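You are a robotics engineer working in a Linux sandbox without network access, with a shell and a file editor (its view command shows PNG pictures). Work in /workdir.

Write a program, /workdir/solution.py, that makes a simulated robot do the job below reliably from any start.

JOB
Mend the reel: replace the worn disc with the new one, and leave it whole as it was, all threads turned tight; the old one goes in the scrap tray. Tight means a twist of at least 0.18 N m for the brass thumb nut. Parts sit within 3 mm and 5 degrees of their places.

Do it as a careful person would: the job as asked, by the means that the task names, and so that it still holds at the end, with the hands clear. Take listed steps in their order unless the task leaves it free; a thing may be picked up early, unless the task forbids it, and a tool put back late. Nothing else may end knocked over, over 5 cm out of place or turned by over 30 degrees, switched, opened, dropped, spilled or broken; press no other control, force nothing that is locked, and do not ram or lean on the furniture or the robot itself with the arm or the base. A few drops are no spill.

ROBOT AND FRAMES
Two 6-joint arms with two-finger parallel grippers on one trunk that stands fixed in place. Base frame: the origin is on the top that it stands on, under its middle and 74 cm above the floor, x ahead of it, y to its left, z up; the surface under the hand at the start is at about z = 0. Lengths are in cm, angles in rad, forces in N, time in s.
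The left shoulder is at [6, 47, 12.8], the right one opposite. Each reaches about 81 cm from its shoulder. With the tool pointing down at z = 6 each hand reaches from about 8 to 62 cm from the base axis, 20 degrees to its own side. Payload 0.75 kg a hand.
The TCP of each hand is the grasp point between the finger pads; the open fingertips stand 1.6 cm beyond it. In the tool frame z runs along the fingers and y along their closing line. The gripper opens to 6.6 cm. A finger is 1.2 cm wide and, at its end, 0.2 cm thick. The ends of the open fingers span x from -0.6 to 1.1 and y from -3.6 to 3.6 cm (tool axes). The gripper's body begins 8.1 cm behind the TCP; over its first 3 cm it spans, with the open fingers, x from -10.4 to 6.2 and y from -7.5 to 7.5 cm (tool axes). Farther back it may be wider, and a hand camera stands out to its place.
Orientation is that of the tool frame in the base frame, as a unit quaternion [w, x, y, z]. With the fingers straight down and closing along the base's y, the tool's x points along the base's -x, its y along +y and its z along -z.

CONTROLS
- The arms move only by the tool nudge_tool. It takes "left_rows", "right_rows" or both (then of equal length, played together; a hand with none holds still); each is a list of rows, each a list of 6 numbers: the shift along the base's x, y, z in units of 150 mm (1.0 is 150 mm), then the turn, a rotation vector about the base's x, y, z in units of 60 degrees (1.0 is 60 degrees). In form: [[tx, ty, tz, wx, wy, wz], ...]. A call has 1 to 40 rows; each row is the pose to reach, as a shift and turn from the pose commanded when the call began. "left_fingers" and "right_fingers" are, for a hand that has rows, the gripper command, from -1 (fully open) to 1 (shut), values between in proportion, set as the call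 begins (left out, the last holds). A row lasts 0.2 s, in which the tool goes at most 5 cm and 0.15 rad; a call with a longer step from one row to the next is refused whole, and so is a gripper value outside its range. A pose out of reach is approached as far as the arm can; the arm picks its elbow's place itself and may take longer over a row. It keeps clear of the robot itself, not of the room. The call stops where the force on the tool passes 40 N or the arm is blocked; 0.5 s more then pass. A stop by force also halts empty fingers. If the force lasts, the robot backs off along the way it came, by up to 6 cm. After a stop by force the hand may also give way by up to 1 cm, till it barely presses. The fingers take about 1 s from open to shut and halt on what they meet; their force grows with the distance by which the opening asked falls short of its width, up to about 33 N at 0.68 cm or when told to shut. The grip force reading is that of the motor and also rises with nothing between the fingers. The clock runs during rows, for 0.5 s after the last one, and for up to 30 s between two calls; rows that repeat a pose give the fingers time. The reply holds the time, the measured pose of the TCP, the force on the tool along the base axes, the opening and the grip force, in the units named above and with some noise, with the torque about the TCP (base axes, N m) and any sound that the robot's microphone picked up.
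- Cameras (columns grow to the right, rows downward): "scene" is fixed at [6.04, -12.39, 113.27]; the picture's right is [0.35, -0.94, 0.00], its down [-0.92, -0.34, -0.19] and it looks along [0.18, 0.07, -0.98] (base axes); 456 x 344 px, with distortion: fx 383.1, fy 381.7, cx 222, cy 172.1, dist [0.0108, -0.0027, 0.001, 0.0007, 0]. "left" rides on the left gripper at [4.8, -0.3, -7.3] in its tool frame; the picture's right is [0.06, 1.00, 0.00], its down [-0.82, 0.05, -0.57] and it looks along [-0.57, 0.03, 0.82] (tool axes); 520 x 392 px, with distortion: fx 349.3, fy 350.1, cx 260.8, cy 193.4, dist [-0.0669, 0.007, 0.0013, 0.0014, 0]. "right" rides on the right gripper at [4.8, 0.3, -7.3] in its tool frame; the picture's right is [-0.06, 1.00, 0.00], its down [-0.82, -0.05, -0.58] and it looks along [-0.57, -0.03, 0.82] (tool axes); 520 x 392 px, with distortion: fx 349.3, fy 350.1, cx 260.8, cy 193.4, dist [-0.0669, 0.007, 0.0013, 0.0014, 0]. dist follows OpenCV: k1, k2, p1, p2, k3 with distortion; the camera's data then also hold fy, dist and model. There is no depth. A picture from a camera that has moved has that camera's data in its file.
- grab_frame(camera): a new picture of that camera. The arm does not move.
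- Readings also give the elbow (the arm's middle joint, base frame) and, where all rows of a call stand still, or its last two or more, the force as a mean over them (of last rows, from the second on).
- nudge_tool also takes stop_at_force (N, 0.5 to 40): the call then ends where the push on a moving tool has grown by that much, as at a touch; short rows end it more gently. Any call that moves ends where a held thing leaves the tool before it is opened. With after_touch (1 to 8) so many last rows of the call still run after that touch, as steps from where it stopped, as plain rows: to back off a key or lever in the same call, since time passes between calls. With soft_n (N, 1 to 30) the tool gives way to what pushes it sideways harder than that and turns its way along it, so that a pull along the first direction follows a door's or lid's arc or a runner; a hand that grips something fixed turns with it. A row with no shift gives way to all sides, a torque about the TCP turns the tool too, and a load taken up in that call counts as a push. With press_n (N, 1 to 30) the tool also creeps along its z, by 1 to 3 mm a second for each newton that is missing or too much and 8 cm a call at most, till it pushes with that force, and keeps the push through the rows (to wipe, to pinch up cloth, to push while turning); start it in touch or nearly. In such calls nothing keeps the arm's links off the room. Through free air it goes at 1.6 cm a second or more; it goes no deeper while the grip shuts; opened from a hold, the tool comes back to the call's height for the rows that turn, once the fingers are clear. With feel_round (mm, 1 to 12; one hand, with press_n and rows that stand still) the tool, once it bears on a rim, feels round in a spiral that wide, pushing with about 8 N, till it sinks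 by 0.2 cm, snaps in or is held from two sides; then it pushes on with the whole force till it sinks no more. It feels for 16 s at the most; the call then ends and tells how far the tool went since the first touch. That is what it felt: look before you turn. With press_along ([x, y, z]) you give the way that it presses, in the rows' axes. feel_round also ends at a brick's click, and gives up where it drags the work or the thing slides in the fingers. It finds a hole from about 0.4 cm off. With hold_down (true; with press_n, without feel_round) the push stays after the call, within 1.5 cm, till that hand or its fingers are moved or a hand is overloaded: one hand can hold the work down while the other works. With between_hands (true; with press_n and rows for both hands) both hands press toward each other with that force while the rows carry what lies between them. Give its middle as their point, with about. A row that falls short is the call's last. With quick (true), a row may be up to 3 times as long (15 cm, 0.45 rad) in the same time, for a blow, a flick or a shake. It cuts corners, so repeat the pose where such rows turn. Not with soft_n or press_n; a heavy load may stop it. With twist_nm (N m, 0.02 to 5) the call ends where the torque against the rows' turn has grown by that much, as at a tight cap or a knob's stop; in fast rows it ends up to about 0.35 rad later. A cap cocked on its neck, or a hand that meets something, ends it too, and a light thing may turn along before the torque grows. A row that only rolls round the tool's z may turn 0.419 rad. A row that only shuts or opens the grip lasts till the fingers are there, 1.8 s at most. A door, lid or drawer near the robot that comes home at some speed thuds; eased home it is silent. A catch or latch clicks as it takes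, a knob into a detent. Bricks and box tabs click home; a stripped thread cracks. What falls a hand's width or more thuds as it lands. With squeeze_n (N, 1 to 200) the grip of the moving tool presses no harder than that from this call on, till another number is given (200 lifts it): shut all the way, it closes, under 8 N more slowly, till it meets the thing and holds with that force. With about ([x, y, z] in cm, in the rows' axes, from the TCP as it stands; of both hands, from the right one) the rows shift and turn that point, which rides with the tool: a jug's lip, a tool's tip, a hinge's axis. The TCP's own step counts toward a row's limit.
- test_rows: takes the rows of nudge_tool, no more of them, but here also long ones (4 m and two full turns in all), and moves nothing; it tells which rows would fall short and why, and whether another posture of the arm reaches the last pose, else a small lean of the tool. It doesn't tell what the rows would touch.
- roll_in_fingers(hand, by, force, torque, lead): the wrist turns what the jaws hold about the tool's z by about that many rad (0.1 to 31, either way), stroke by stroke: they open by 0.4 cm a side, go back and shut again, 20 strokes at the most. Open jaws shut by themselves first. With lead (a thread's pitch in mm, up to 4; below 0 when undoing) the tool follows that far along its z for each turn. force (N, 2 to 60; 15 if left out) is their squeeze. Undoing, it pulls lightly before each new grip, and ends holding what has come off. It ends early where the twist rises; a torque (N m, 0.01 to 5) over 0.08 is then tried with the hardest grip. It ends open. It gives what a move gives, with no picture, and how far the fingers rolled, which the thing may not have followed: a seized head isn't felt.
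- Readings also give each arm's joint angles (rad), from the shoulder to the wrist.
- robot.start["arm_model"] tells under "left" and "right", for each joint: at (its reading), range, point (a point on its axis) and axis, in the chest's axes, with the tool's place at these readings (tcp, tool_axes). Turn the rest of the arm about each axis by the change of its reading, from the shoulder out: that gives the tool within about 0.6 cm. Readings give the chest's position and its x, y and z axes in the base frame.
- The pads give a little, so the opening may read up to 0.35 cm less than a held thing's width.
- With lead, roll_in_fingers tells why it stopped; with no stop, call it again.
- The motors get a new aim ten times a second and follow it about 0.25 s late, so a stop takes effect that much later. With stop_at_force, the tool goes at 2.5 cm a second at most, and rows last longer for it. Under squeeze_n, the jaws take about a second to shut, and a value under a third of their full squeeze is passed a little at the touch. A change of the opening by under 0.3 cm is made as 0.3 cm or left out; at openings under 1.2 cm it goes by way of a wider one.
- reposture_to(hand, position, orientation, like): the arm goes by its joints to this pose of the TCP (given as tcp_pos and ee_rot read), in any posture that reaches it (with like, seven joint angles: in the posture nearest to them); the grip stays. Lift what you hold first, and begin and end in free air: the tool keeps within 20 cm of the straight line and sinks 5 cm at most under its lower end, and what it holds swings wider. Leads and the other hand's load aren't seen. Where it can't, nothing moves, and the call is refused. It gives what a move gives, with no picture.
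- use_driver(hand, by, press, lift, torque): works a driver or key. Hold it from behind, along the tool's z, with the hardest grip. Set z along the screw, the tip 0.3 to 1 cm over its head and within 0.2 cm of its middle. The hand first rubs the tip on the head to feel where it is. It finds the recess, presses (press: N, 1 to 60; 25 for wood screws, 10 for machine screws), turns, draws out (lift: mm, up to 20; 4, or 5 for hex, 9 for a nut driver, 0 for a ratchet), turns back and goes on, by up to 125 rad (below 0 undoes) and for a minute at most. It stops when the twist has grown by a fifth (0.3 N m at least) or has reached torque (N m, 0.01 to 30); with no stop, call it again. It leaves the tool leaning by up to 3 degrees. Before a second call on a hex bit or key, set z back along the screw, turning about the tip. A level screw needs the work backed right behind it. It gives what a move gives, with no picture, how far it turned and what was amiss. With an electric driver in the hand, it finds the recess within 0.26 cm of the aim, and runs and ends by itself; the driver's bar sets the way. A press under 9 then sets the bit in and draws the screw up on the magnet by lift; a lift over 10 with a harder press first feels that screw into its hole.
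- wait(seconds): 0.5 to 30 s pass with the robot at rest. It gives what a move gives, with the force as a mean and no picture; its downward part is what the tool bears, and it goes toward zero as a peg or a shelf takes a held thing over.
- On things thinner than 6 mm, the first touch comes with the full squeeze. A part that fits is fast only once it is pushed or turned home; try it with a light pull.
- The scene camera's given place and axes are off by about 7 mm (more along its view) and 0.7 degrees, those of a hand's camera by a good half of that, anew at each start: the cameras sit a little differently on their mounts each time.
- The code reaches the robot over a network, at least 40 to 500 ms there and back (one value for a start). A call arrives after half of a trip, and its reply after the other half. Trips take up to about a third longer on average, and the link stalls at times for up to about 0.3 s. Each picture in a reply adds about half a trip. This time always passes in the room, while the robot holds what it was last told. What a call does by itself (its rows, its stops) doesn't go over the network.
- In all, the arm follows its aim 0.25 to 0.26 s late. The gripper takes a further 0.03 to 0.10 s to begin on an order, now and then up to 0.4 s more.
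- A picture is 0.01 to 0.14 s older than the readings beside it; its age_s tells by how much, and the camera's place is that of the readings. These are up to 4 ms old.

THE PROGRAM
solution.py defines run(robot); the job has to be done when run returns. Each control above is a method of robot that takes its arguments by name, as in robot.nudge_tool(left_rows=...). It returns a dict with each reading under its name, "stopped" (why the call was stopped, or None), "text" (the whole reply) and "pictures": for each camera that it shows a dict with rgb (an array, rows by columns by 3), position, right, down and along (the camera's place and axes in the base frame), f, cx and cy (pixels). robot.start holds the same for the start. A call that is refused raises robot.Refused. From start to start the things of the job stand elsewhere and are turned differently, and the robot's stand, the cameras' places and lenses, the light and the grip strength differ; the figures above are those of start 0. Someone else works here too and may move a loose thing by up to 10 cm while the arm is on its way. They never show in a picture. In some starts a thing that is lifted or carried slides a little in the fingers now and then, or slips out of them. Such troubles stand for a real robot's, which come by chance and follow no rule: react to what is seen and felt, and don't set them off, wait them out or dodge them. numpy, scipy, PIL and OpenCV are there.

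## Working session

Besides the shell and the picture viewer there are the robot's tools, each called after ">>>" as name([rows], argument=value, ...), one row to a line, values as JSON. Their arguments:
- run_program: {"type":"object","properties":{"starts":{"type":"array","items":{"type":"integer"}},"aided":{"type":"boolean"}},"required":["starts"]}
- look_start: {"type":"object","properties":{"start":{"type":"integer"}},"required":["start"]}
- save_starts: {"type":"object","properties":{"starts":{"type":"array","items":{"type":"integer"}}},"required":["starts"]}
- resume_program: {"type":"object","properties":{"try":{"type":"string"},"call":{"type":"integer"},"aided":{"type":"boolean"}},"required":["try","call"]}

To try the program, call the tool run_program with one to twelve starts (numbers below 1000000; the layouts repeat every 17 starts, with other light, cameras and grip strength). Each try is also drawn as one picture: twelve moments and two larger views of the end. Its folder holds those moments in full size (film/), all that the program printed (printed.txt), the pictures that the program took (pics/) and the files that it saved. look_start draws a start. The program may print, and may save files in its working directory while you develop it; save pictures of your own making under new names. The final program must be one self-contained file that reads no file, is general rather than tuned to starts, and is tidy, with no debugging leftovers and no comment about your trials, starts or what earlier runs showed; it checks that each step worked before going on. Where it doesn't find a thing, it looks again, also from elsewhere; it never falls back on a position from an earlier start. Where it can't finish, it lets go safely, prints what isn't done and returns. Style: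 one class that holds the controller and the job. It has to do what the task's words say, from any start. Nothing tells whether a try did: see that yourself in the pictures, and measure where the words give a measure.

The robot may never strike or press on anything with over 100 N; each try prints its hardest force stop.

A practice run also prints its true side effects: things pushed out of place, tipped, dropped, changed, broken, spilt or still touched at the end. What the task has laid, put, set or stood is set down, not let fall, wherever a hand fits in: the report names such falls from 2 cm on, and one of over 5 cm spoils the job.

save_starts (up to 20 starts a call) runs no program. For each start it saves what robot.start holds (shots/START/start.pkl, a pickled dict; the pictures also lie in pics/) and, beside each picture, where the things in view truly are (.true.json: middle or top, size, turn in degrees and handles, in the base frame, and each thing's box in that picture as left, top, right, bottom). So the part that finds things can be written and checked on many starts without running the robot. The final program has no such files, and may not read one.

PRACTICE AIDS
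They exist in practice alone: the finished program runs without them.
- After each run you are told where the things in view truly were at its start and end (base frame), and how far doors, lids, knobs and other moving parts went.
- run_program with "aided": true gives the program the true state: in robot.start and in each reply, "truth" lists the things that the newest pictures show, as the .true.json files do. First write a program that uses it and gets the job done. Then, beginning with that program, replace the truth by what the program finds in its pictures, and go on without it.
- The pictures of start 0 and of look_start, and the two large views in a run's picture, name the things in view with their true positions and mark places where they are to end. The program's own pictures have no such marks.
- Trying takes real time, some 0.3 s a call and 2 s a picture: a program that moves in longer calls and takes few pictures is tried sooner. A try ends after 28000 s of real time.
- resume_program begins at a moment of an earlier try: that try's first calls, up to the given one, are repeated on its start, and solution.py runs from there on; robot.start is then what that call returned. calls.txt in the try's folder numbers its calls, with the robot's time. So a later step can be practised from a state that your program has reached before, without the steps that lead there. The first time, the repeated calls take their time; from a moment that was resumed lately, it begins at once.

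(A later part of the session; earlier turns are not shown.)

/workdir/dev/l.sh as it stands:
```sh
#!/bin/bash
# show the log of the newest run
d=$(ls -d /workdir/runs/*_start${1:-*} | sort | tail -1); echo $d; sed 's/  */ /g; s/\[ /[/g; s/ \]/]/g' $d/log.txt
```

```bash
cd /workdir && for s in 0 1 4 5; do dev/l.sh $s | sed -n '/> put_on nut/,$p' | grep -E "held|slide|~|hold|turned|firm|twist|SETB|check|fit" | sed 's/| t [0-9.]* //; s/TRUE//' | cut -c1-200 | grep -v " hold " | tail -42; done
```

```text
#441 turned p [27.66, -16.59, 10.34] yaw 78.3 F [-1.3, -2.3, -0.4] T [0.08, -0.02, -0.15] q6 -0.464 w 2.95 gf 9.1  [28.0, -17.0, 8.9] yaw -63.0 tilt 0
#446 firm p [27.69, -16.71, 10.26] yaw 109.2 F [0.9, 0.8, 1.9] T [-0.19, 0.26, 0.01] q6 -1.002 w 2.86 gf 33.3  [28.0, -17.0, 8.9] yaw -63.0 tilt 0
#447 twist p [27.69, -16.71, 10.25] yaw 108.8 F [-0.5, -1.9, 2.0] T [-0.19, 0.07, 0.2] q6 -0.997 w 2.86 gf 32.8  [28.0, -17.0, 8.9] yaw -63.0 tilt 0
#448 twist p [27.68, -16.7, 10.25] yaw 107.2 F [0.9, 0.1, 4.9] T [-0.22, 0.14, 0.14] q6 -0.963 w 2.86 gf 33.4  [28.0, -17.0, 8.9] yaw -63.0 tilt 0
#449 twist p [27.68, -16.69, 10.25] yaw 106.6 F [0.0, -0.1, 3.6] T [-0.19, 0.11, 0.24] q6 -0.953 w 2.85 gf 33.4  [28.0, -17.0, 8.9] yaw -63.0 tilt 0
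#450 twist p [27.67, -16.68, 10.25] yaw 105.4 F [0.8, -0.2, 4.4] T [-0.18, 0.13, 0.26] q6 -0.932 w 2.85 gf 32.7  [28.0, -17.0, 8.9] yaw -63.0 tilt 0
#451 twist p [27.66, -16.67, 10.24] yaw 103.9 F [-1.8, -2.5, 2.0] T [0.02, 0.09, 0.19] q6 -0.902 w 2.85 gf 32.5  [28.0, -17.0, 8.9] yaw -64.0 tilt 0
#452 twist p [27.66, -16.66, 10.24] yaw 103.3 F [0.1, -0.1, 3.1] T [-0.14, 0.02, 0.26] q6 -0.892 w 2.85 gf 33.4  [28.0, -17.0, 8.9] yaw -64.0 tilt 0
#453 twist p [27.67, -16.61, 10.23] yaw 102.1 F [1.5, 0.5, 5.2] T [-0.21, 0.16, 0.26] q6 -0.871 w 2.85 gf 33.1  [28.0, -17.0, 8.9] yaw -65.0 tilt 0
#454 twist p [27.66, -16.59, 10.23] yaw 100.9 F [2.0, 1.3, 5.1] T [-0.19, 0.18, 0.3] q6 -0.85 w 2.85 gf 32.9  [28.0, -17.0, 8.9] yaw -65.0 tilt 0
#455 twist p [27.65, -16.58, 10.23] yaw 99.5 F [1.8, -0.4, 2.5] T [-0.11, 0.25, 0.3] q6 -0.822 w 2.85 gf 32.8  [28.0, -17.0, 8.9] yaw -66.0 tilt 0
#456 twist p [27.65, -16.58, 10.23] yaw 99.2 F [0.7, -0.4, 0.1] T [-0.08, -0.15, 0.34] q6 -0.815 w 2.85 gf 32.9  [28.0, -17.0, 8.9] yaw -66.0 tilt 0
#457 twist p [27.65, -16.58, 10.23] yaw 97.8 F [-0.6, -2.2, 0.9] T [-0.03, -0.12, 0.37] q6 -0.794 w 2.85 gf 33.8  [28.0, -17.0, 8.9] yaw -67.0 tilt 0
#458 twist p [27.65, -16.58, 10.23] yaw 96.5 F [-0.4, -1.6, -0.8] T [0.07, 0.15, 0.36] q6 -0.771 w 2.85 gf 33.0  [28.0, -17.0, 8.9] yaw -68.0 tilt 0
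#459 twist p [27.65, -16.57, 10.22] yaw 95.7 F [1.8, 0.6, 0.3] T [-0.14, -0.14, 0.33] q6 -0.754 w 2.85 gf 33.1  [28.0, -17.0, 8.9] yaw -68.0 tilt 0
#460 twist p [27.65, -16.58, 10.23] yaw 94.0 F [0.9, -1.0, 0.1] T [0.14, 0.13, 0.4] q6 -0.724 w 2.85 gf 33.0  [28.0, -17.0, 8.9] yaw -69.0 tilt 0
#461 twist p [27.65, -16.57, 10.22] yaw 93.2 F [-1.0, -2.2, 0.6] T [-0.05, -0.23, 0.37] q6 -0.712 w 2.86 gf 33.1  [28.0, -17.0, 8.9] yaw -69.0 tilt 0
#462 twist p [27.64, -16.58, 10.22] yaw 91.8 F [0.9, 0.8, 1.6] T [-0.07, 0.32, 0.33] q6 -0.686 w 2.84 gf 33.4  [28.0, -17.0, 8.9] yaw -70.0 tilt 0
#463 twist p [27.64, -16.57, 10.22] yaw 90.9 F [0.4, 0.8, 4.0] T [-0.2, 0.21, 0.39] q6 -0.672 w 2.84 gf 32.7  [28.0, -17.0, 8.9] yaw -70.0 tilt 0
#464 twist p [27.64, -16.58, 10.22] yaw 89.4 F [2.7, 1.3, 1.0] T [-0.04, 0.23, 0.35] q6 -0.641 w 2.85 gf 33.1  [28.0, -17.0, 8.9] yaw -70.0 tilt 0
#465 twist p [27.64, -16.58, 10.22] yaw 88.4 F [0.8, 1.2, 2.3] T [-0.06, 0.3, 0.32] q6 -0.627 w 2.85 gf 32.8  [28.0, -17.0, 8.9] yaw -71.0 tilt 0
#466 twist p [27.64, -16.59, 10.22] yaw 87.3 F [1.0, 0.8, 0.4] T [0.02, 0.2, 0.31] q6 -0.604 w 2.87 gf 32.6  [28.0, -17.0, 8.9] yaw -71.0 tilt 0
#467 twist p [27.65, -16.58, 10.22] yaw 86.4 F [0.2, -1.7, -0.2] T [-0.04, -0.25, 0.33] q6 -0.59 w 2.87 gf 32.6  [28.0, -17.0, 8.9] yaw -71.0 tilt 0
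#468 twist p [27.64, -16.57, 10.22] yaw 85.0 F [0.8, 0.6, 1.6] T [-0.07, 0.25, 0.24] q6 -0.564 w 2.87 gf 32.6  [28.0, -17.0, 8.9] yaw -71.0 tilt 0
#469 twist p [27.64, -16.58, 10.22] yaw 83.9 F [-1.4, -1.1, -0.2] T [0.04, -0.19, 0.27] q6 -0.545 w 2.87 gf 33.1  [28.0, -17.0, 8.9] yaw -71.0 tilt 0
#470 twist p [27.65, -16.56, 10.22] yaw 82.8 F [0.1, 1.6, 4.4] T [-0.11, -0.07, 0.29] q6 -0.527 w 2.87 gf 33.1  [28.0, -17.0, 8.9] yaw -71.0 tilt 0
#471 twist p [27.64, -16.58, 10.22] yaw 81.7 F [-0.4, -0.1, -0.1] T [0.08, -0.15, 0.23] q6 -0.508 w 2.86 gf 32.7  [28.0, -17.0, 8.9] yaw -71.0 tilt 0
#472 twist p [27.63, -16.59, 10.22] yaw 80.0 F [0.4, -0.1, 0.1] T [0.03, 0.28, 0.22] q6 -0.478 w 2.85 gf 32.6  [28.0, -17.0, 8.9] yaw -71.0 tilt 0
#473 twist p [27.63, -16.59, 10.21] yaw 79.1 F [0.6, 0.2, 2.2] T [-0.04, 0.3, 0.23] q6 -0.461 w 2.84 gf 32.8  [28.0, -17.0, 8.9] yaw -71.0 tilt 0
#474 twist p [27.64, -16.57, 10.21] yaw 77.4 F [0.4, -0.7, 0.9] T [-0.01, 0.22, 0.19] q6 -0.431 w 2.86 gf 33.4  [28.0, -17.0, 8.9] yaw -71.0 tilt 0
#475 twist p [27.64, -16.57, 10.21] yaw 76.4 F [0.0, -0.2, 1.1] T [0.02, 0.14, 0.23] q6 -0.414 w 2.85 gf 32.7  [28.0, -17.0, 8.9] yaw -71.0 tilt 0
#476 twist p [27.64, -16.57, 10.21] yaw 75.6 F [0.4, 0.2, -0.1] T [0.03, 0.13, 0.26] q6 -0.396 w 2.85 gf 33.0  [28.0, -17.0, 8.9] yaw -72.0 tilt 0
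#477 twist p [27.64, -16.57, 10.21] yaw 74.5 F [0.2, 0.4, -0.1] T [0.03, 0.09, 0.27] q6 -0.375 w 2.85 gf 33.0  [28.0, -17.0, 8.9] yaw -72.0 tilt 0
#478 twist p [27.64, -16.56, 10.21] yaw 73.6 F [2.1, 2.3, 3.9] T [-0.17, 0.07, 0.35] q6 -0.361 w 2.85 gf 33.3  [28.0, -17.0, 8.9] yaw -72.0 tilt 0
#479 twist p [27.64, -16.57, 10.21] yaw 72.5 F [1.2, -0.3, -0.8] T [0.1, 0.03, 0.33] q6 -0.342 w 2.85 gf 33.2  [28.0, -17.0, 8.9] yaw -72.0 tilt 0
#480 twist p [27.63, -16.59, 10.21] yaw 71.5 F [-0.2, -0.7, 1.1] T [0.05, -0.02, 0.37] q6 -0.323 w 2.85 gf 33.1  [28.0, -17.0, 8.9] yaw -72.0 tilt 0
#481 twist p [27.63, -16.59, 10.2] yaw 70.6 F [2.9, 0.4, 4.7] T [-0.2, 0.08, 0.38] q6 -0.305 w 2.86 gf 32.5  [28.0, -17.0, 8.9] yaw -72.0 tilt 0
#482 twist p [27.62, -16.62, 10.2] yaw 69.0 F [-0.5, 0.3, 0.1] T [0.08, -0.07, 0.35] q6 -0.276 w 2.86 gf 33.3  [28.0, -17.0, 8.9] yaw -73.0 tilt 0
#483 twist p [27.61, -16.64, 10.22] yaw 68.0 F [2.0, 0.4, 2.6] T [-0.14, 0.05, 0.42] q6 -0.26 w 2.87 gf 33.2  [28.0, -17.0, 8.9] yaw -73.0 tilt 0
#484 twist p [27.61, -16.65, 10.22] yaw 67.2 F [1.9, 2.0, 4.4] T [-0.14, 0.13, 0.42] q6 -0.246 w 2.87 gf 32.6  [28.0, -17.0, 8.9] yaw -73.0 tilt 0
#485 twist p [27.59, -16.68, 10.22] yaw 65.7 F [-1.6, -1.9, 0.8] T [0.07, -0.05, 0.34] q6 -0.218 w 2.87 gf 33.1  [28.0, -17.0, 8.9] yaw -73.0 tilt 0
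#486 twist p [27.58, -16.69, 10.22] yaw 64.9 F [1.4, 0.9, 1.9] T [-0.12, 0.08, 0.4] q6 -0.206 w 2.87 gf 32.8  [28.0, -17.0, 8.9] yaw -74.0 tilt 0
#414 turned p [8.41, -21.58, 9.82] yaw 153.0 F [-0.1, 1.1, 0.8] T [0.01, -0.02, -0.12] q6 -1.115 w 2.9 gf 8.6  [8.0, -22.0, 8.9] yaw -105.0 tilt 0
#418 firm p [8.27, -21.49, 9.77] yaw 146.5 F [0.0, 1.7, -0.8] T [0.0, 0.03, 0.04] q6 -1.005 w 2.83 gf 29.9  [8.0, -22.0, 8.9] yaw -105.0 tilt 0
#419 twist p [8.26, -21.49, 9.77] yaw 145.7 F [-0.4, 0.6, 1.0] T [-0.06, 0.06, 0.2] q6 -0.986 w 2.83 gf 30.7  [8.0, -22.0, 8.9] yaw -106.0 tilt 0
#420 twist p [8.26, -21.49, 9.77] yaw 144.5 F [0.3, -0.9, -0.2] T [0.02, 0.03, 0.22] q6 -0.965 w 2.83 gf 30.5  [8.0, -22.0, 8.9] yaw -107.0 tilt 0
#421 twist p [8.25, -21.5, 9.77] yaw 143.5 F [-0.7, 0.9, 0.7] T [-0.13, 0.1, 0.22] q6 -0.944 w 2.83 gf 30.0  [8.0, -22.0, 8.9] yaw -108.0 tilt 0
#422 twist p [8.25, -21.5, 9.77] yaw 142.9 F [0.5, 1.3, 3.8] T [-0.32, 0.09, 0.31] q6 -0.935 w 2.83 gf 29.9  [8.0, -22.0, 8.9] yaw -109.0 tilt 0
#423 twist p [8.25, -21.49, 9.77] yaw 141.8 F [1.4, 1.5, 2.7] T [-0.3, 0.09, 0.28] q6 -0.916 w 2.83 gf 29.7  [8.0, -22.0, 8.9] yaw -110.0 tilt 0
#424 twist p [8.25, -21.49, 9.77] yaw 140.3 F [0.6, -0.6, -0.4] T [-0.19, 0.09, 0.26] q6 -0.887 w 2.87 gf 30.2  [8.0, -22.0, 8.9] yaw -110.0 tilt 0
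#425 twist p [8.23, -21.48, 9.77] yaw 139.1 F [0.3, 2.1, 2.7] T [-0.32, 0.09, 0.29] q6 -0.866 w 2.87 gf 30.8  [8.0, -22.0, 8.9] yaw -110.0 tilt 0
#426 twist p [8.23, -21.47, 9.77] yaw 138.2 F [-0.6, -3.7, 0.3] T [0.13, -0.06, 0.26] q6 -0.848 w 2.87 gf 30.2  [8.0, -22.0, 8.9] yaw -110.0 tilt 0
#427 twist p [8.22, -21.46, 9.76] yaw 137.4 F [-1.1, -0.1, 2.6] T [-0.16, -0.07, 0.29] q6 -0.834 w 2.83 gf 29.7  [8.0, -22.0, 8.9] yaw -110.0 tilt 0
#428 twist p [8.24, -21.48, 9.77] yaw 135.7 F [-0.5, -1.7, 0.8] T [0.01, 0.04, 0.26] q6 -0.805 w 2.83 gf 30.4  [8.0, -22.0, 8.9] yaw -110.0 tilt 0
#429 twist p [8.24, -21.47, 9.77] yaw 135.1 F [-0.4, -1.4, 2.4] T [-0.25, 0.06, 0.23] q6 -0.794 w 2.83 gf 29.7  [8.0, -22.0, 8.9] yaw -111.0 tilt 0
#430 twist p [8.24, -21.47, 9.77] yaw 133.6 F [0.5, -1.9, 1.4] T [-0.16, 0.19, 0.18] q6 -0.766 w 2.83 gf 30.2  [8.0, -22.0, 8.9] yaw -111.0 tilt 0
#431 twist p [8.25, -21.47, 9.77] yaw 131.8 F [-0.2, -1.6, 1.0] T [-0.04, 0.11, 0.19] q6 -0.737 w 2.87 gf 29.9  [8.0, -22.0, 8.9] yaw -111.0 tilt 0
#432 twist p [8.25, -21.47, 9.77] yaw 131.2 F [-0.9, -3.7, -0.2] T [0.16, -0.1, 0.19] q6 -0.724 w 2.87 gf 30.0  [8.0, -22.0, 8.9] yaw -111.0 tilt 0
#433 twist p [8.24, -21.46, 9.76] yaw 130.6 F [-0.6, 0.2, -0.8] T [-0.12, -0.04, 0.2] q6 -0.714 w 2.87 gf 29.5  [8.0, -22.0, 8.9] yaw -111.0 tilt 0
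#434 twist p [8.26, -21.47, 9.77] yaw 128.8 F [-0.7, -1.7, 0.2] T [0.16, -0.05, 0.23] q6 -0.684 w 2.87 gf 30.3  [8.0, -22.0, 8.9] yaw -111.0 tilt 0
#435 twist p [8.26, -21.47, 9.76] yaw 128.4 F [0.2, 0.6, 0.6] T [-0.2, 0.04, 0.26] q6 -0.675 w 2.83 gf 29.6  [8.0, -22.0, 8.9] yaw -111.0 tilt 0
#436 twist p [8.27, -21.49, 9.76] yaw 126.9 F [0.9, 1.6, -0.6] T [-0.16, -0.04, 0.37] q6 -0.649 w 2.83 gf 29.9  [8.0, -22.0, 8.9] yaw -111.0 tilt 0
#437 twist p [8.28, -21.5, 9.77] yaw 126.1 F [1.1, -0.7, -0.2] T [-0.09, -0.04, 0.35] q6 -0.635 w 2.87 gf 30.2  [8.0, -22.0, 8.9] yaw -111.0 tilt 0
#438 twist p [8.29, -21.51, 9.77] yaw 124.9 F [-0.4, 0.2, 0.1] T [-0.03, -0.11, 0.36] q6 -0.618 w 2.87 gf 29.9  [8.0, -22.0, 8.9] yaw -112.0 tilt 0
#439 twist p [8.3, -21.53, 9.77] yaw 123.5 F [-0.6, -1.3, 0.9] T [-0.02, -0.13, 0.36] q6 -0.593 w 2.87 gf 30.1  [8.0, -22.0, 8.9] yaw -112.0 tilt 0
#440 twist p [8.31, -21.54, 9.77] yaw 122.6 F [0.6, -2.3, -0.6] T [0.03, -0.13, 0.39] q6 -0.576 w 2.87 gf 30.3  [8.0, -22.0, 8.9] yaw -113.0 tilt 0
#441 twist p [8.33, -21.55, 9.77] yaw 121.5 F [0.2, -0.6, 0.4] T [-0.13, 0.11, 0.38] q6 -0.559 w 2.87 gf 29.8  [8.0, -22.0, 8.9] yaw -113.0 tilt 0
#442 twist p [8.34, -21.57, 9.77] yaw 120.2 F [0.2, -2.4, -0.8] T [-0.08, 0.2, 0.37] q6 -0.532 w 2.87 gf 30.2  [8.0, -22.0, 8.9] yaw -114.0 tilt 0
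#443 twist p [8.35, -21.58, 9.77] yaw 119.3 F [0.9, -3.8, 2.9] T [-0.14, 0.14, 0.42] q6 -0.517 w 2.87 gf 29.9  [8.0, -22.0, 8.9] yaw -114.0 tilt 0
#444 twist p [8.36, -21.61, 9.76] yaw 117.8 F [1.1, -2.4, -0.1] T [-0.09, 0.19, 0.4] q6 -0.492 w 2.87 gf 30.0  [8.0, -22.0, 8.9] yaw -114.0 tilt 0
#445 twist p [8.37, -21.63, 9.76] yaw 116.7 F [2.2, -3.1, -0.1] T [-0.02, 0.11, 0.38] q6 -0.471 w 2.87 gf 30.0  [8.0, -22.0, 8.9] yaw -115.0 tilt 0
#446 twist p [8.37, -21.64, 9.76] yaw 115.7 F [-0.1, -6.8, 2.9] T [0.03, 0.07, 0.41] q6 -0.454 w 2.87 gf 29.9  [8.0, -22.0, 8.9] yaw -115.0 tilt 0
#447 twist p [8.38, -21.67, 9.77] yaw 114.3 F [2.2, -3.7, -0.2] T [0.0, 0.07, 0.39] q6 -0.429 w 2.87 gf 30.5  [8.0, -22.0, 8.9] yaw -115.0 tilt 0
#448 twist p [8.39, -21.69, 9.77] yaw 113.1 F [0.6, -3.5, 0.6] T [0.01, -0.01, 0.33] q6 -0.408 w 2.9 gf 30.1  [8.0, -22.0, 8.9] yaw -115.0 tilt 0
#449 twist p [8.4, -21.72, 9.77] yaw 111.7 F [1.5, -6.0, 2.0] T [0.0, 0.09, 0.36] q6 -0.384 w 2.9 gf 29.9  [8.0, -22.0, 8.9] yaw -116.0 tilt 0
#450 twist p [8.38, -21.73, 9.77] yaw 110.6 F [1.7, -6.7, 3.8] T [0.05, -0.04, 0.2] q6 -0.365 w 2.87 gf 30.4  [8.0, -22.0, 8.9] yaw -116.0 tilt 0
#451 twist p [8.39, -21.76, 9.77] yaw 109.6 F [0.7, -8.7, 3.6] T [0.04, -0.03, 0.19] q6 -0.347 w 2.87 gf 29.6  [8.0, -22.0, 8.9] yaw -116.0 tilt 0
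#452 twist p [8.38, -21.78, 9.77] yaw 108.4 F [0.7, -4.4, 6.5] T [-0.35, 0.1, 0.25] q6 -0.325 w 2.87 gf 30.2  [8.0, -22.0, 8.9] yaw -116.0 tilt 0
#453 twist p [8.38, -21.81, 9.77] yaw 107.6 F [-0.1, -4.8, 6.9] T [-0.31, 0.15, 0.28] q6 -0.312 w 2.83 gf 30.4  [8.0, -22.0, 8.9] yaw -116.0 tilt 0
#454 twist p [8.38, -21.85, 9.78] yaw 106.2 F [0.1, -4.8, 6.3] T [-0.25, 0.02, 0.28] q6 -0.286 w 2.83 gf 29.7  [8.0, -22.0, 8.9] yaw -116.0 tilt 0
#455 twist p [8.41, -21.86, 9.76] yaw 105.1 F [0.6, -7.4, 7.1] T [-0.21, 0.01, 0.33] q6 -0.267 w 2.83 gf 29.4  [8.0, -22.0, 8.9] yaw -116.0 tilt 0
#456 twist p [8.41, -21.87, 9.76] yaw 103.9 F [0.4, -7.9, 7.1] T [-0.2, 0.13, 0.34] q6 -0.246 w 2.83 gf 30.2  [8.0, -22.0, 8.9] yaw -117.0 tilt 0
#457 twist p [8.41, -21.89, 9.76] yaw 102.9 F [0.4, -8.0, 7.3] T [-0.19, 0.1, 0.36] q6 -0.23 w 2.83 gf 30.1  [8.0, -22.0, 8.9] yaw -117.0 tilt 0
#458 twist p [8.41, -21.91, 9.76] yaw 101.9 F [-0.6, -9.1, 7.5] T [-0.07, 0.04, 0.36] q6 -0.213 w 2.83 gf 30.0  [8.0, -22.0, 8.9] yaw -117.0 tilt 0
#426 turned p [12.57, -27.29, 10.06] yaw 93.3 F [-0.5, -0.2, 1.9] T [-0.05, 0.01, -0.09] q6 -0.419 w 2.95 gf 9.7  [13.0, -27.0, 8.9] yaw -89.0 tilt 0
#429 firm p [12.68, -27.21, 10.03] yaw 127.3 F [0.4, 1.9, 0.4] T [-0.22, 0.09, -0.04] q6 -1.025 w 2.85 gf 33.1  [13.0, -27.0, 8.9] yaw -89.0 tilt 0
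#430 twist p [12.68, -27.22, 10.02] yaw 126.5 F [1.5, 0.8, 0.3] T [-0.07, 0.12, 0.16] q6 -1.011 w 2.85 gf 32.5  [13.0, -27.0, 8.9] yaw -89.0 tilt 0
#431 twist p [12.69, -27.24, 10.02] yaw 125.3 F [1.8, 0.0, 0.0] T [0.06, -0.05, 0.14] q6 -0.986 w 2.85 gf 33.2  [13.0, -27.0, 8.9] yaw -89.0 tilt 0
#432 twist p [12.69, -27.24, 10.03] yaw 124.7 F [2.1, 2.5, -0.2] T [-0.07, 0.05, 0.21] q6 -0.977 w 2.85 gf 32.9  [13.0, -27.0, 8.9] yaw -90.0 tilt 0
#433 twist p [12.68, -27.24, 10.03] yaw 123.7 F [1.7, 1.7, 0.9] T [-0.01, -0.05, 0.26] q6 -0.958 w 2.85 gf 33.2  [13.0, -27.0, 8.9] yaw -90.0 tilt 0
#434 twist p [12.68, -27.24, 10.03] yaw 122.6 F [1.1, 2.5, -0.2] T [0.01, -0.06, 0.3] q6 -0.941 w 2.85 gf 32.4  [13.0, -27.0, 8.9] yaw -91.0 tilt 0
#435 twist p [12.69, -27.25, 10.03] yaw 121.1 F [1.1, 2.7, -1.0] T [0.06, -0.15, 0.19] q6 -0.913 w 2.85 gf 33.2  [13.0, -27.0, 8.9] yaw -91.0 tilt 0
#436 twist p [12.68, -27.25, 10.03] yaw 120.1 F [1.7, 1.2, -0.3] T [0.01, -0.11, 0.31] q6 -0.895 w 2.85 gf 33.1  [13.0, -27.0, 8.9] yaw -92.0 tilt 0
#437 twist p [12.68, -27.25, 10.03] yaw 119.2 F [0.3, 0.8, -0.4] T [0.08, -0.18, 0.31] q6 -0.88 w 2.85 gf 32.9  [13.0, -27.0, 8.9] yaw -92.0 tilt 0
#438 twist p [12.67, -27.24, 10.03] yaw 117.5 F [1.3, -2.5, 0.1] T [0.0, 0.14, 0.29] q6 -0.846 w 2.85 gf 33.4  [13.0, -27.0, 8.9] yaw -93.0 tilt 0
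#439 twist p [12.67, -27.24, 10.03] yaw 117.1 F [-0.1, -1.5, 1.6] T [0.03, -0.16, 0.32] q6 -0.841 w 2.85 gf 32.6  [13.0, -27.0, 8.9] yaw -93.0 tilt 0
#440 twist p [12.65, -27.22, 10.03] yaw 115.4 F [0.8, -1.8, -0.2] T [0.06, -0.14, 0.32] q6 -0.812 w 2.85 gf 33.6  [13.0, -27.0, 8.9] yaw -94.0 tilt 0
#441 twist p [12.65, -27.22, 10.03] yaw 114.1 F [1.3, -1.4, 0.2] T [0.02, 0.18, 0.32] q6 -0.785 w 2.85 gf 32.5  [13.0, -27.0, 8.9] yaw -94.0 tilt 0
#442 twist p [12.64, -27.22, 10.03] yaw 113.7 F [1.0, 0.7, -0.1] T [-0.02, -0.13, 0.45] q6 -0.777 w 2.85 gf 33.1  [13.0, -27.0, 8.9] yaw -95.0 tilt 0
#443 twist p [12.63, -27.22, 10.03] yaw 112.2 F [0.2, 1.8, 0.8] T [-0.09, -0.03, 0.36] q6 -0.754 w 2.85 gf 32.7  [13.0, -27.0, 8.9] yaw -95.0 tilt 0
#444 twist p [12.64, -27.23, 10.03] yaw 111.5 F [0.9, 0.8, 0.5] T [-0.1, -0.03, 0.37] q6 -0.738 w 2.85 gf 33.3  [13.0, -27.0, 8.9] yaw -96.0 tilt 0
#445 twist p [12.64, -27.26, 10.03] yaw 110.1 F [1.0, 1.2, 1.0] T [-0.13, 0.08, 0.4] q6 -0.716 w 2.85 gf 33.4  [13.0, -27.0, 8.9] yaw -96.0 tilt 0
#446 twist p [12.64, -27.26, 10.04] yaw 109.1 F [-0.4, -1.9, 0.6] T [0.01, -0.12, 0.33] q6 -0.702 w 2.85 gf 32.9  [13.0, -27.0, 8.9] yaw -96.0 tilt 0
#447 twist p [12.65, -27.29, 10.04] yaw 107.7 F [0.6, 0.4, 0.1] T [0.07, -0.21, 0.32] q6 -0.675 w 2.85 gf 33.2  [13.0, -27.0, 8.9] yaw -96.0 tilt 0
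#448 twist p [12.65, -27.31, 10.04] yaw 106.6 F [1.5, 1.5, -0.1] T [-0.15, 0.12, 0.36] q6 -0.656 w 2.85 gf 32.6  [13.0, -27.0, 8.9] yaw -97.0 tilt 0
#449 twist p [12.64, -27.34, 10.05] yaw 105.0 F [1.0, 1.7, 1.2] T [-0.12, -0.06, 0.17] q6 -0.628 w 2.85 gf 32.9  [13.0, -27.0, 8.9] yaw -97.0 tilt 0
#450 twist p [12.64, -27.37, 10.05] yaw 103.8 F [-0.1, -1.2, 1.6] T [-0.06, -0.02, 0.19] q6 -0.609 w 2.85 gf 32.5  [13.0, -27.0, 8.9] yaw -97.0 tilt 0
#451 twist p [12.65, -27.42, 10.05] yaw 102.6 F [0.5, -0.8, 0.4] T [-0.07, 0.01, 0.21] q6 -0.588 w 2.85 gf 33.1  [13.0, -27.0, 8.9] yaw -97.0 tilt 0
#452 twist p [12.65, -27.45, 10.05] yaw 101.4 F [1.2, -1.1, -0.2] T [-0.05, -0.13, 0.18] q6 -0.565 w 2.83 gf 33.0  [13.0, -27.0, 8.9] yaw -97.0 tilt 0
#453 twist p [12.64, -27.47, 10.05] yaw 100.4 F [0.7, -2.1, 0.0] T [-0.05, -0.09, 0.26] q6 -0.546 w 2.83 gf 32.9  [13.0, -27.0, 8.9] yaw -97.0 tilt 0
#454 twist p [12.64, -27.49, 10.06] yaw 99.4 F [-1.1, -3.5, 0.1] T [0.01, -0.14, 0.32] q6 -0.531 w 2.83 gf 32.9  [13.0, -27.0, 8.9] yaw -97.0 tilt 0
#455 twist p [12.64, -27.52, 10.06] yaw 98.3 F [0.5, -3.1, 3.9] T [-0.18, 0.06, 0.31] q6 -0.511 w 2.83 gf 32.8  [13.0, -27.0, 8.9] yaw -97.0 tilt 0
#456 twist p [12.64, -27.54, 10.06] yaw 97.1 F [-1.0, -4.1, 3.9] T [-0.12, -0.02, 0.31] q6 -0.49 w 2.83 gf 33.3  [13.0, -27.0, 8.9] yaw -97.0 tilt 0
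#457 twist p [12.6, -27.56, 10.02] yaw 96.0 F [-0.9, -4.7, 4.0] T [-0.11, -0.01, 0.36] q6 -0.471 w 2.83 gf 32.9  [13.0, -27.0, 8.9] yaw -98.0 tilt 0
#458 twist p [12.6, -27.59, 10.02] yaw 94.9 F [0.2, -4.7, 4.7] T [-0.14, -0.01, 0.34] q6 -0.45 w 2.83 gf 32.7  [13.0, -27.0, 8.9] yaw -98.0 tilt 0
#459 twist p [12.58, -27.61, 10.02] yaw 93.2 F [-0.1, -4.8, 4.3] T [-0.08, -0.01, 0.24] q6 -0.421 w 2.8 gf 33.1  [13.0, -27.0, 8.9] yaw -98.0 tilt 0
#460 twist p [12.57, -27.65, 10.02] yaw 91.9 F [0.6, -6.4, 4.8] T [-0.09, 0.18, 0.1] q6 -0.398 w 2.77 gf 33.0  [13.0, -27.0, 8.9] yaw -98.0 tilt 0
#461 twist p [12.57, -27.69, 10.01] yaw 91.0 F [0.8, -8.2, 4.6] T [0.02, 0.09, 0.21] q6 -0.38 w 2.77 gf 33.2  [13.0, -27.0, 8.9] yaw -98.0 tilt 0
#462 twist p [12.56, -27.71, 10.01] yaw 90.0 F [-0.5, -7.3, 4.0] T [0.02, 0.07, 0.23] q6 -0.363 w 2.77 gf 33.1  [13.0, -27.0, 8.9] yaw -98.0 tilt 0
#463 twist p [12.57, -27.77, 10.03] yaw 88.3 F [1.2, -6.2, 6.3] T [-0.2, 0.32, 0.17] q6 -0.335 w 2.75 gf 33.1  [13.0, -27.0, 8.9] yaw -98.0 tilt 0
#464 twist p [12.56, -27.79, 10.03] yaw 87.5 F [0.2, -7.4, 4.9] T [0.01, 0.14, 0.23] q6 -0.321 w 2.75 gf 33.5  [13.0, -27.0, 8.9] yaw -98.0 tilt 0
#465 twist p [12.53, -27.82, 10.03] yaw 86.1 F [-1.5, -6.6, 6.8] T [-0.14, 0.1, 0.09] q6 -0.297 w 2.7 gf 33.6  [13.0, -27.0, 8.9] yaw -98.0 tilt 0
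#466 twist p [12.51, -27.8, 10.03] yaw 85.0 F [-1.2, -7.4, 7.2] T [-0.15, 0.2, 0.13] q6 -0.279 w 2.7 gf 34.0  [13.0, -27.0, 8.9] yaw -98.0 tilt 0
#467 twist p [12.5, -27.82, 10.02] yaw 84.3 F [-2.7, -9.6, 8.0] T [-0.05, 0.13, 0.22] q6 -0.265 w 2.67 gf 32.9  [13.0, -27.0, 8.9] yaw -98.0 tilt 0
#468 twist p [12.48, -27.85, 10.02] yaw 82.9 F [-3.5, -10.1, 8.0] T [-0.11, 0.09, 0.28] q6 -0.241 w 2.65 gf 33.3  [13.0, -27.0, 8.9] yaw -98.0 tilt 0
#469 twist p [12.45, -27.86, 10.02] yaw 82.1 F [-4.0, -11.5, 8.6] T [-0.01, 0.03, 0.23] q6 -0.229 w 2.65 gf 33.1  [13.0, -27.0, 8.9] yaw -98.0 tilt 0
#368 turned p [27.99, -36.84, 10.04] yaw 79.8 F [0.0, -1.1, -0.7] T [0.06, -0.07, -0.11] q6 -1.016 w 2.92 gf 7.9  [28.0, -37.0, 8.9] yaw -43.0 tilt 0
#372 firm p [27.93, -37.01, 9.99] yaw 79.1 F [-0.3, -0.1, 0.0] T [0.07, 0.05, 0.03] q6 -0.972 w 2.86 gf 33.3  [28.0, -37.0, 8.9] yaw -43.0 tilt 0
#373 twist p [27.93, -37.01, 9.99] yaw 78.8 F [0.2, -0.7, 3.7] T [0.04, 0.21, 0.27] q6 -0.965 w 2.86 gf 32.9  [28.0, -37.0, 8.9] yaw -43.0 tilt 0
#374 twist p [27.92, -37.01, 9.99] yaw 77.4 F [-0.6, -0.3, 0.5] T [0.09, 0.25, 0.26] q6 -0.939 w 2.86 gf 32.5  [28.0, -37.0, 8.9] yaw -45.0 tilt 0
#375 twist p [27.92, -37.01, 9.99] yaw 76.7 F [1.0, 0.1, 2.5] T [-0.03, 0.31, 0.24] q6 -0.925 w 2.86 gf 33.0  [28.0, -37.0, 8.9] yaw -45.0 tilt 0
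#376 twist p [27.92, -37.01, 9.99] yaw 75.8 F [-3.2, -1.4, 1.4] T [-0.16, -0.19, 0.32] q6 -0.911 w 2.86 gf 32.2  [28.0, -37.0, 8.9] yaw -46.0 tilt 0
#377 twist p [27.92, -37.0, 9.99] yaw 74.3 F [-1.7, -1.1, 1.6] T [-0.14, -0.13, 0.22] q6 -0.88 w 2.86 gf 32.7  [28.0, -37.0, 8.9] yaw -47.0 tilt 0
#378 twist p [27.92, -37.0, 9.99] yaw 73.5 F [-1.7, -1.0, 1.0] T [-0.15, -0.19, 0.31] q6 -0.866 w 2.86 gf 33.1  [28.0, -37.0, 8.9] yaw -48.0 tilt 0
#379 twist p [27.91, -37.0, 9.98] yaw 72.3 F [-2.2, -1.1, 4.6] T [-0.21, -0.1, 0.38] q6 -0.845 w 2.86 gf 33.0  [28.0, -37.0, 8.9] yaw -49.0 tilt 0
#380 twist p [27.91, -37.0, 9.98] yaw 71.6 F [-2.2, -1.4, 3.8] T [-0.19, -0.12, 0.41] q6 -0.831 w 2.86 gf 32.9  [28.0, -37.0, 8.9] yaw -50.0 tilt 0
#381 twist p [27.91, -37.0, 9.98] yaw 70.4 F [-1.7, -0.5, 3.8] T [-0.16, -0.12, 0.44] q6 -0.812 w 2.86 gf 32.9  [28.0, -37.0, 8.9] yaw -51.0 tilt 0
#382 twist p [27.91, -36.98, 9.98] yaw 69.1 F [0.2, -0.6, -0.8] T [-0.12, -0.13, 0.4] q6 -0.789 w 2.83 gf 32.8  [28.0, -37.0, 8.9] yaw -51.0 tilt 0
#383 twist p [27.9, -37.0, 9.98] yaw 67.4 F [-2.9, -1.4, -0.5] T [-0.01, -0.13, 0.35] q6 -0.759 w 2.86 gf 33.1  [28.0, -37.0, 8.9] yaw -51.0 tilt 0
#384 twist p [27.91, -36.97, 9.98] yaw 66.2 F [0.4, -0.2, 3.3] T [0.07, 0.36, 0.33] q6 -0.737 w 2.86 gf 32.8  [28.0, -37.0, 8.9] yaw -52.0 tilt 0
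#385 twist p [27.91, -36.97, 9.98] yaw 65.0 F [0.1, 0.4, 0.3] T [-0.19, -0.05, 0.23] q6 -0.714 w 2.86 gf 33.1  [28.0, -37.0, 8.9] yaw -52.0 tilt 0
#386 twist p [27.92, -36.96, 9.98] yaw 64.4 F [0.3, 0.6, 0.5] T [-0.17, -0.02, 0.36] q6 -0.703 w 2.86 gf 32.4  [28.0, -37.0, 8.9] yaw -52.0 tilt 0
#387 twist p [27.9, -36.98, 9.98] yaw 62.6 F [-0.8, -0.1, 0.9] T [-0.01, -0.12, 0.32] q6 -0.672 w 2.86 gf 32.7  [28.0, -37.0, 8.9] yaw -52.0 tilt 0
#388 twist p [27.9, -36.98, 9.98] yaw 62.4 F [0.1, -0.4, 0.6] T [-0.17, -0.06, 0.32] q6 -0.668 w 2.86 gf 33.1  [28.0, -37.0, 8.9] yaw -52.0 tilt 0
#389 twist p [27.9, -36.97, 9.98] yaw 60.3 F [0.2, -0.6, 0.6] T [0.13, 0.32, 0.27] q6 -0.628 w 2.86 gf 33.4  [28.0, -37.0, 8.9] yaw -52.0 tilt 0
#390 twist p [27.91, -36.96, 9.98] yaw 59.5 F [-0.7, 0.3, -0.4] T [-0.16, 0.01, 0.32] q6 -0.616 w 2.86 gf 33.4  [28.0, -37.0, 8.9] yaw -53.0 tilt 0
#391 twist p [27.9, -36.97, 9.98] yaw 58.2 F [-2.7, -2.6, -0.2] T [0.02, -0.03, 0.27] q6 -0.592 w 2.86 gf 33.2  [28.0, -37.0, 8.9] yaw -53.0 tilt 0
#392 twist p [27.91, -36.96, 9.98] yaw 56.6 F [-1.1, -0.6, -0.1] T [-0.12, -0.15, 0.07] q6 -0.562 w 2.83 gf 32.9  [28.0, -37.0, 8.9] yaw -53.0 tilt 0
#393 twist p [27.91, -36.95, 10.0] yaw 56.3 F [0.5, -0.1, -0.2] T [-0.14, -0.02, 0.28] q6 -0.559 w 2.83 gf 32.9  [28.0, -37.0, 8.9] yaw -53.0 tilt 0
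#394 twist p [27.91, -36.96, 10.0] yaw 54.7 F [-1.6, -0.2, -0.1] T [-0.03, -0.15, 0.22] q6 -0.531 w 2.86 gf 32.9  [28.0, -37.0, 8.9] yaw -53.0 tilt 0
#395 twist p [27.91, -36.96, 10.0] yaw 53.2 F [0.7, 0.1, 0.8] T [0.11, 0.2, 0.24] q6 -0.501 w 2.86 gf 33.0  [28.0, -37.0, 8.9] yaw -53.0 tilt 0
#396 twist p [27.92, -36.96, 10.0] yaw 53.0 F [0.3, 0.2, 1.8] T [-0.12, 0.01, 0.29] q6 -0.499 w 2.86 gf 33.2  [28.0, -37.0, 8.9] yaw -53.0 tilt 0
#397 twist p [27.9, -36.97, 10.0] yaw 51.1 F [-1.4, -0.2, 0.4] T [-0.03, -0.15, 0.35] q6 -0.466 w 2.86 gf 32.9  [28.0, -37.0, 8.9] yaw -53.0 tilt 0
#398 twist p [27.9, -36.97, 10.0] yaw 50.3 F [-1.7, -0.8, 0.8] T [-0.24, -0.2, 0.22] q6 -0.447 w 2.86 gf 33.0  [28.0, -37.0, 8.9] yaw -53.0 tilt 0
#399 twist p [27.91, -36.96, 10.0] yaw 49.5 F [-1.0, -1.1, 0.9] T [-0.13, -0.06, 0.38] q6 -0.436 w 2.86 gf 33.3  [28.0, -37.0, 8.9] yaw -54.0 tilt 0
#400 twist p [27.92, -36.95, 10.0] yaw 48.5 F [0.7, -0.4, -0.3] T [-0.06, 0.01, 0.42] q6 -0.419 w 2.86 gf 33.6  [28.0, -37.0, 8.9] yaw -54.0 tilt 0
#401 twist p [27.9, -36.97, 10.01] yaw 47.0 F [-0.7, -0.9, -0.8] T [0.21, 0.03, 0.38] q6 -0.391 w 2.86 gf 32.5  [28.0, -37.0, 8.9] yaw -54.0 tilt 0
#402 twist p [27.89, -36.98, 10.0] yaw 46.3 F [-1.1, -1.5, 3.3] T [-0.15, 0.01, 0.49] q6 -0.379 w 2.86 gf 33.2  [28.0, -37.0, 8.9] yaw -54.0 tilt 0
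#403 twist p [27.88, -36.99, 10.0] yaw 45.3 F [-3.6, -1.3, 2.0] T [-0.2, -0.19, 0.47] q6 -0.361 w 2.86 gf 33.1  [28.0, -37.0, 8.9] yaw -55.0 tilt 0
#404 twist p [27.86, -37.0, 10.0] yaw 43.2 F [-0.3, -1.7, 3.7] T [0.11, 0.29, 0.44] q6 -0.325 w 2.86 gf 32.9  [28.0, -37.0, 8.9] yaw -55.0 tilt 0
#405 twist p [27.86, -36.99, 9.98] yaw 42.1 F [0.7, -1.0, 2.8] T [0.17, 0.28, 0.44] q6 -0.305 w 2.86 gf 33.0  [28.0, -37.0, 8.9] yaw -56.0 tilt 0
#406 twist p [27.85, -37.0, 9.98] yaw 41.2 F [-1.0, -0.6, 2.7] T [0.03, 0.22, 0.45] q6 -0.29 w 2.86 gf 33.5  [28.0, -37.0, 8.9] yaw -56.0 tilt 0
#407 twist p [27.84, -37.01, 9.98] yaw 40.2 F [-2.1, -0.9, 3.5] T [0.09, 0.17, 0.46] q6 -0.271 w 2.89 gf 33.4  [28.0, -37.0, 8.9] yaw -56.0 tilt 0
#408 twist p [27.82, -37.02, 9.98] yaw 39.2 F [-1.6, -1.9, 4.0] T [0.04, 0.2, 0.42] q6 -0.251 w 2.89 gf 33.1  [28.0, -37.0, 8.9] yaw -57.0 tilt 0
#409 twist p [27.77, -37.03, 9.99] yaw 37.6 F [-0.8, -1.4, 4.5] T [0.06, 0.19, 0.4] q6 -0.225 w 2.89 gf 32.7  [28.0, -37.0, 8.9] yaw -57.0 tilt 0
#410 twist p [27.76, -37.03, 9.99] yaw 36.6 F [-5.7, -1.9, 3.2] T [0.13, 0.07, 0.44] q6 -0.209 w 2.89 gf 33.3  [28.0, -37.0, 8.9] yaw -57.0 tilt 0
#411 twist p [27.72, -37.04, 9.99] yaw 35.2 F [-5.8, -3.2, 4.6] T [0.2, 0.09, 0.26] q6 -0.182 w 2.86 gf 33.0  [28.0, -37.0, 8.9] yaw -57.0 tilt 0
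#412 twist p [27.71, -37.05, 9.98] yaw 33.8 F [-6.1, -2.1, 3.8] T [-0.02, 0.05, 0.29] q6 -0.161 w 2.86 gf 33.4  [28.0, -37.0, 8.9] yaw -57.0 tilt 0
```

```bash
cd /workdir && f(){ sed 's/| t [0-9.]* //; s/TRUE//' | cut -c1-230; }; for s in 2 3; do echo == $s; dev/l.sh $s | sed -n '/> thread nut/,$p' | head -32 | f; done; echo == 0;  dev/l.sh 0 | sed -n '/> thread spool/,$p' | grep -E "held|slide|~|fit|>" | head -30 | f
```

```text
== 2
#379 > thread nut t 636.6
#380 go r [12.8 -17.07 13.] n 1 miss [-0.05 -0.23 -0.09 -0.23 0.11 -0.12]
#381 go r [23.01 -32.15 13.] n 1 miss [-0.06 -0.51 -0.66 -0.66 -0.36 -0.35]
#382 go r [23.01 -32.15 12.5] n 1 miss [0.12 0.12 0.08 -0.2 -0.02 -0.]
#383 fit 4 [23.02 -32.28 10.01] yaw 0.0 z [-4.2 -0.2] m 0.92 s 0.72
#383 held [-0.13 -0.02 2.41] tilt [4.3 0.]  [22.8, -32.3, 11.3] yaw -64.0 tilt 0
#383 fit 16 [22.87 -31.96 -0.02] yaw -4.4 z [-0.5 -0.4] m 0.88 s 0.46
#388 go r [22.64 -32.04 12.84] n 5 miss [-0.04 -0.05 -0.01 -0.12 -0.01 -0.24]
#398 slide r [22.64 -32.04 10.24] left 0.59 F [0.7, -0.4, 4.4]  [22.6, -32.1, 9.7] yaw -64.0 tilt 1
 ~ -6,-3,218/1 -4,-3,186/2 4,5,160/1 5,0,143/1 -2,-4,114/1 0,-7,102/2 1,0,75/1 1,-1,60/5 0,-1,59/13 0,-1,59/4
#399 > check right nut t 665.4
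#400 go r [22.58 -32.07 13.] n 1 miss [0.22 0.13 0.36 0.57 -0.46 -0.22]
#402 go r [22.77 -32.05 13.48] n 1 miss [0.11 -0.05 -0.02 0.11 -0.24 -0.12]
#403 fit 20 [22.71 -32.08 -0.] yaw -4.5 z [0.7 0.2] m 0.77 s 0.67
#403 fit 4 [22.59 -31.96 7.39] yaw -0.2 z [-0.2 -0.1] m 0.39 s 1.00
#403 ! SETBACK in check the nut is not where it was put
#403 > free_hands t 671.1
#403 > find nut t 671.1
#404 go r [17. -30. 32.] n 1 miss [-0.17 -0.08 -0.11 -0.15 0.66 0.2]
#405 spot nut 0.93 [18.3 -34.73 4.65]
#405 > sight right nut t 674.5
#407 go r [15.3 -34.73 16.45] n 1 miss [-0.28 0.1 0.04 -0.2 0.24 -0.46]
#408 fit 4 [18.69 -33.58 5.66] yaw 0.0 z [-0.1 -0.1] m 0.68 s 1.00
#410 go r [18.67 -33.61 11.45] n 2 miss [0.04 0.04 0.08 -0. 0.03 0.11]
#411 fit 4 [18.51 -33.36 5.86] yaw -0.0 z [0. -0.3] m 0.61 s 1.00
#411 > put_on nut t 684.3
#411 > pick right nut t 684.3
#411 > sight right nut t 684.3
#413 go r [15.52 -33.39 17.66] n 1 miss [-0.19 0.14 0.15 -0.05 -0.04 0.11]
#414 fit 4 [23.09 -32.61 5.65] yaw 0.0 z [-0.1 -0.1] m 0.77 s 1.00
#415 go r [23.07 -32.63 12.6] n 1 miss [0.25 0.01 0.24 0.29 -0.77 0.01]
#417 go r [23.07 -32.63 11.44] n 2 miss [0.04 0.04 0.02 -0.05 0.14 -0.12]
== 3
#402 > thread nut t 647.2
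#403 go r [29.88 -5.13 13.] n 1 miss [-0.46 -0.6 -0.58 -0.8 0.69 -0.]
#405 go r [13.09 -21.98 13.] n 2 miss [-0.02 0.17 -0.05 0.15 0.03 -0.11]
#406 go r [13.09 -21.98 12.65] n 1 miss [-0.04 -0.13 0.04 -0.31 0.03 -0.11]
#407 fit 4 [13.23 -21.84 10.37] yaw 0.3 z [-2.1 -0.4] m 0.90 s 0.74
#407 held [-0.1 -0.01 2.24] tilt [2.1 -0.1]  [13.0, -21.7, 11.3] yaw -91.0 tilt 0
#407 fit 16 [12.83 -22.08 0.25] yaw -4.0 z [0.1 -0.2] m 0.93 s 0.45
#409 go r [12.74 -22.11 12.94] n 2 miss [0.03 0. 0.07 0.18 -0.03 0.12]
#418 slide r [12.74 -22.11 10.34] left 0.72 F [-0.6, 0.8, 1.2]  [12.6, -22.0, 9.7] yaw -91.0 tilt 0
 ~ 4,2,220/1 2,-2,203/2 1,-3,179/2 2,8,160/2 -1,6,137/1 -9,1,105/2 -6,-1,84/1 -5,4,72/9 -5,3,72/1
#419 > check right nut t 671.3
#420 go r [12.74 -22.13 13.] n 1 miss [0.16 0.39 0.37 0.46 -0.34 0.12]
#422 go r [12.85 -22.11 13.75] n 1 miss [0.05 -0.17 0.02 -0.05 0.08 -0.34]
#423 fit 20 [12.86 -22.2 0.24] yaw -4.0 z [0.6 0.2] m 0.82 s 0.67
#423 fit 4 [12.37 -22.12 8.35] yaw 0.4 z [0. 0.] m 0.64 s 1.00
#427 go r [13. -22.15 10.99] n 2 miss [-0.09 -0.01 0.06 0.13 0.05 -0.21]
#428 > free_hands t 690.2
#430 go r [13.11 -22.13 13.] n 1 miss [0.01 0.06 0.23 0.19 -0.17 0.26]
#437 go r [13. -22.15 10.99] n 3 miss [0.03 -0.03 0.04 -0.19 0.18 0.14]
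#438 > free_hands t 715.0
#440 go r [12.97 -22.14 13.] n 1 miss [0.03 0.22 0.28 0.76 -0.09 0.15]
#446 go r [13. -22.15 10.99] n 2 miss [0.1 -0.02 -0.02 0.09 -0.21 -0.62]
#447 > free_hands t 738.5
#449 go r [12.9 -22.22 13.] n 1 miss [0.07 0.27 0.19 0.15 -0.07 0.]
#455 go r [13. -22.15 10.99] n 2 miss [-0.05 0.05 0.03 0.08 0.15 -0.51]
#456 > free_hands t 761.7
#458 go r [13. -22.25 13.] n 1 miss [0.02 0.16 0.29 -0. -0. 0.21]
#465 go r [13. -22.15 10.99] n 3 miss [0.06 0.03 0.1 0.19 -0.17 -0.]
#466 > free_hands t 786.7
#468 go r [12.94 -22.11 13.] n 1 miss [-0.06 0.12 0.17 0.22 0.08 0.]
#475 go r [13. -22.15 10.99] n 3 miss [0.05 0.07 0.07 0.15 -0.06 -0.]
#476 > free_hands t 811.7
== 0
#320 > thread spool t 519.9
#324 fit 10 [27.53 -16.67 10.74] yaw -0.7 z [-0.8 -0.1] m 0.76 s 0.53
#324 held [0.34 0.02 4.76] tilt [0.8 -0.4]  [27.9, -17.1, 13.0] yaw -91.0 tilt 1
#342 slide r [27.99 -16.58 11.87] left 0.00 F [0.8, 1.2, 0.7]  [27.9, -17.1, 9.3] yaw -91.0 tilt 1
 ~ -12,-3,220/-0 -5,0,215/0 -9,-7,189/1 -9,-1,166/-1 4,2,157/0 6,-3,140/0 4,-5,119/-0 3,0,96/0 2,0,69/0 3,-1,43/2 2,-3,17/0 1,-5,-11/1
#347 slide r [28. -16.63 9.32] left 0.00 F [3.7, 1.7, 0.8]  [27.9, -17.1, 7.0] yaw -91.0 tilt 0
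 ~ -1,4,170/1 -3,5,136/1 -1,5,90/2 -2,6,58/1 0,1,10/1
#352 slide r [28. -16.63 7.52] left 1.02 F [2.1, 2.2, 6.9]  [28.0, -17.1, 6.1] yaw -91.0 tilt 0
 ~ 0,4,146/2 0,3,120/2 2,5,103/6 3,5,102/13 3,4,102/7
#353 > check right spool t 559.3
#358 fit 16 [27.6 -16.55 0.2] yaw -1.0 z [0.2 -0.7] m 0.86 s 0.67
#358 fit 10 [27.65 -16.74 3.81] yaw -3.2 z [-0.3 0.4] m 0.65 s 0.86
#358 > put_on nut t 566.6
#358 > pick right nut t 566.6
#358 > sight right nut t 566.6
#362 fit 4 [9.67 -20.3 0.04] yaw 0.1 z [-0. -0.] m 0.87 s 1.00
#364 fit 4 [9.75 -20.18 0.21] yaw 0.1 z [0.4 0.] m 0.80 s 1.00
#377 slide r [9.84 -20.18 4.2] left 0.00 F [-0.5, -0.8, -4.0]  [10.4, -20.9, 3.3] yaw -77.0 tilt 0
 ~ 0,-11,-168/-4 2,-12,-120/-4 0,-16,-67/-4 -2,-12,-14/-4 -3,-19,39/-4
#377 > thread nut t 595.1
#381 fit 4 [27.96 -16.75 10.36] yaw -0.4 z [-0. -0.1] m 0.73 s 0.74
#381 held [-0.1 0. 2.04] tilt [0.3 -0.2]  [28.2, -17.2, 11.1] yaw -78.0 tilt 0
#381 fit 16 [27.65 -16.67 0.2] yaw -1.2 z [-0.3 -0.3] m 0.88 s 0.46
#393 slide r [27.5 -16.73 10.09] left 1.03 F [1.4, 3.3, 0.4]  [28.0, -17.0, 9.6] yaw -77.0 tilt 0
 ~ -12,-1,245/1 -8,3,240/2 -8,-1,213/2 -13,-8,172/0 -2,6,143/0 4,8,128/0 0,-1,111/2 4,14,103/9 4,13,103/0
#394 > check right nut t 618.2
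#398 fit 20 [27.69 -16.62 0.22] yaw -1.2 z [-0. -0.1] m 0.81 s 0.67
#398 fit 4 [27.76 -16.56 8.86] yaw -0.1 z [0.6 0.2] m 0.71 s 1.00
#490 > free_hands t 872.0
```

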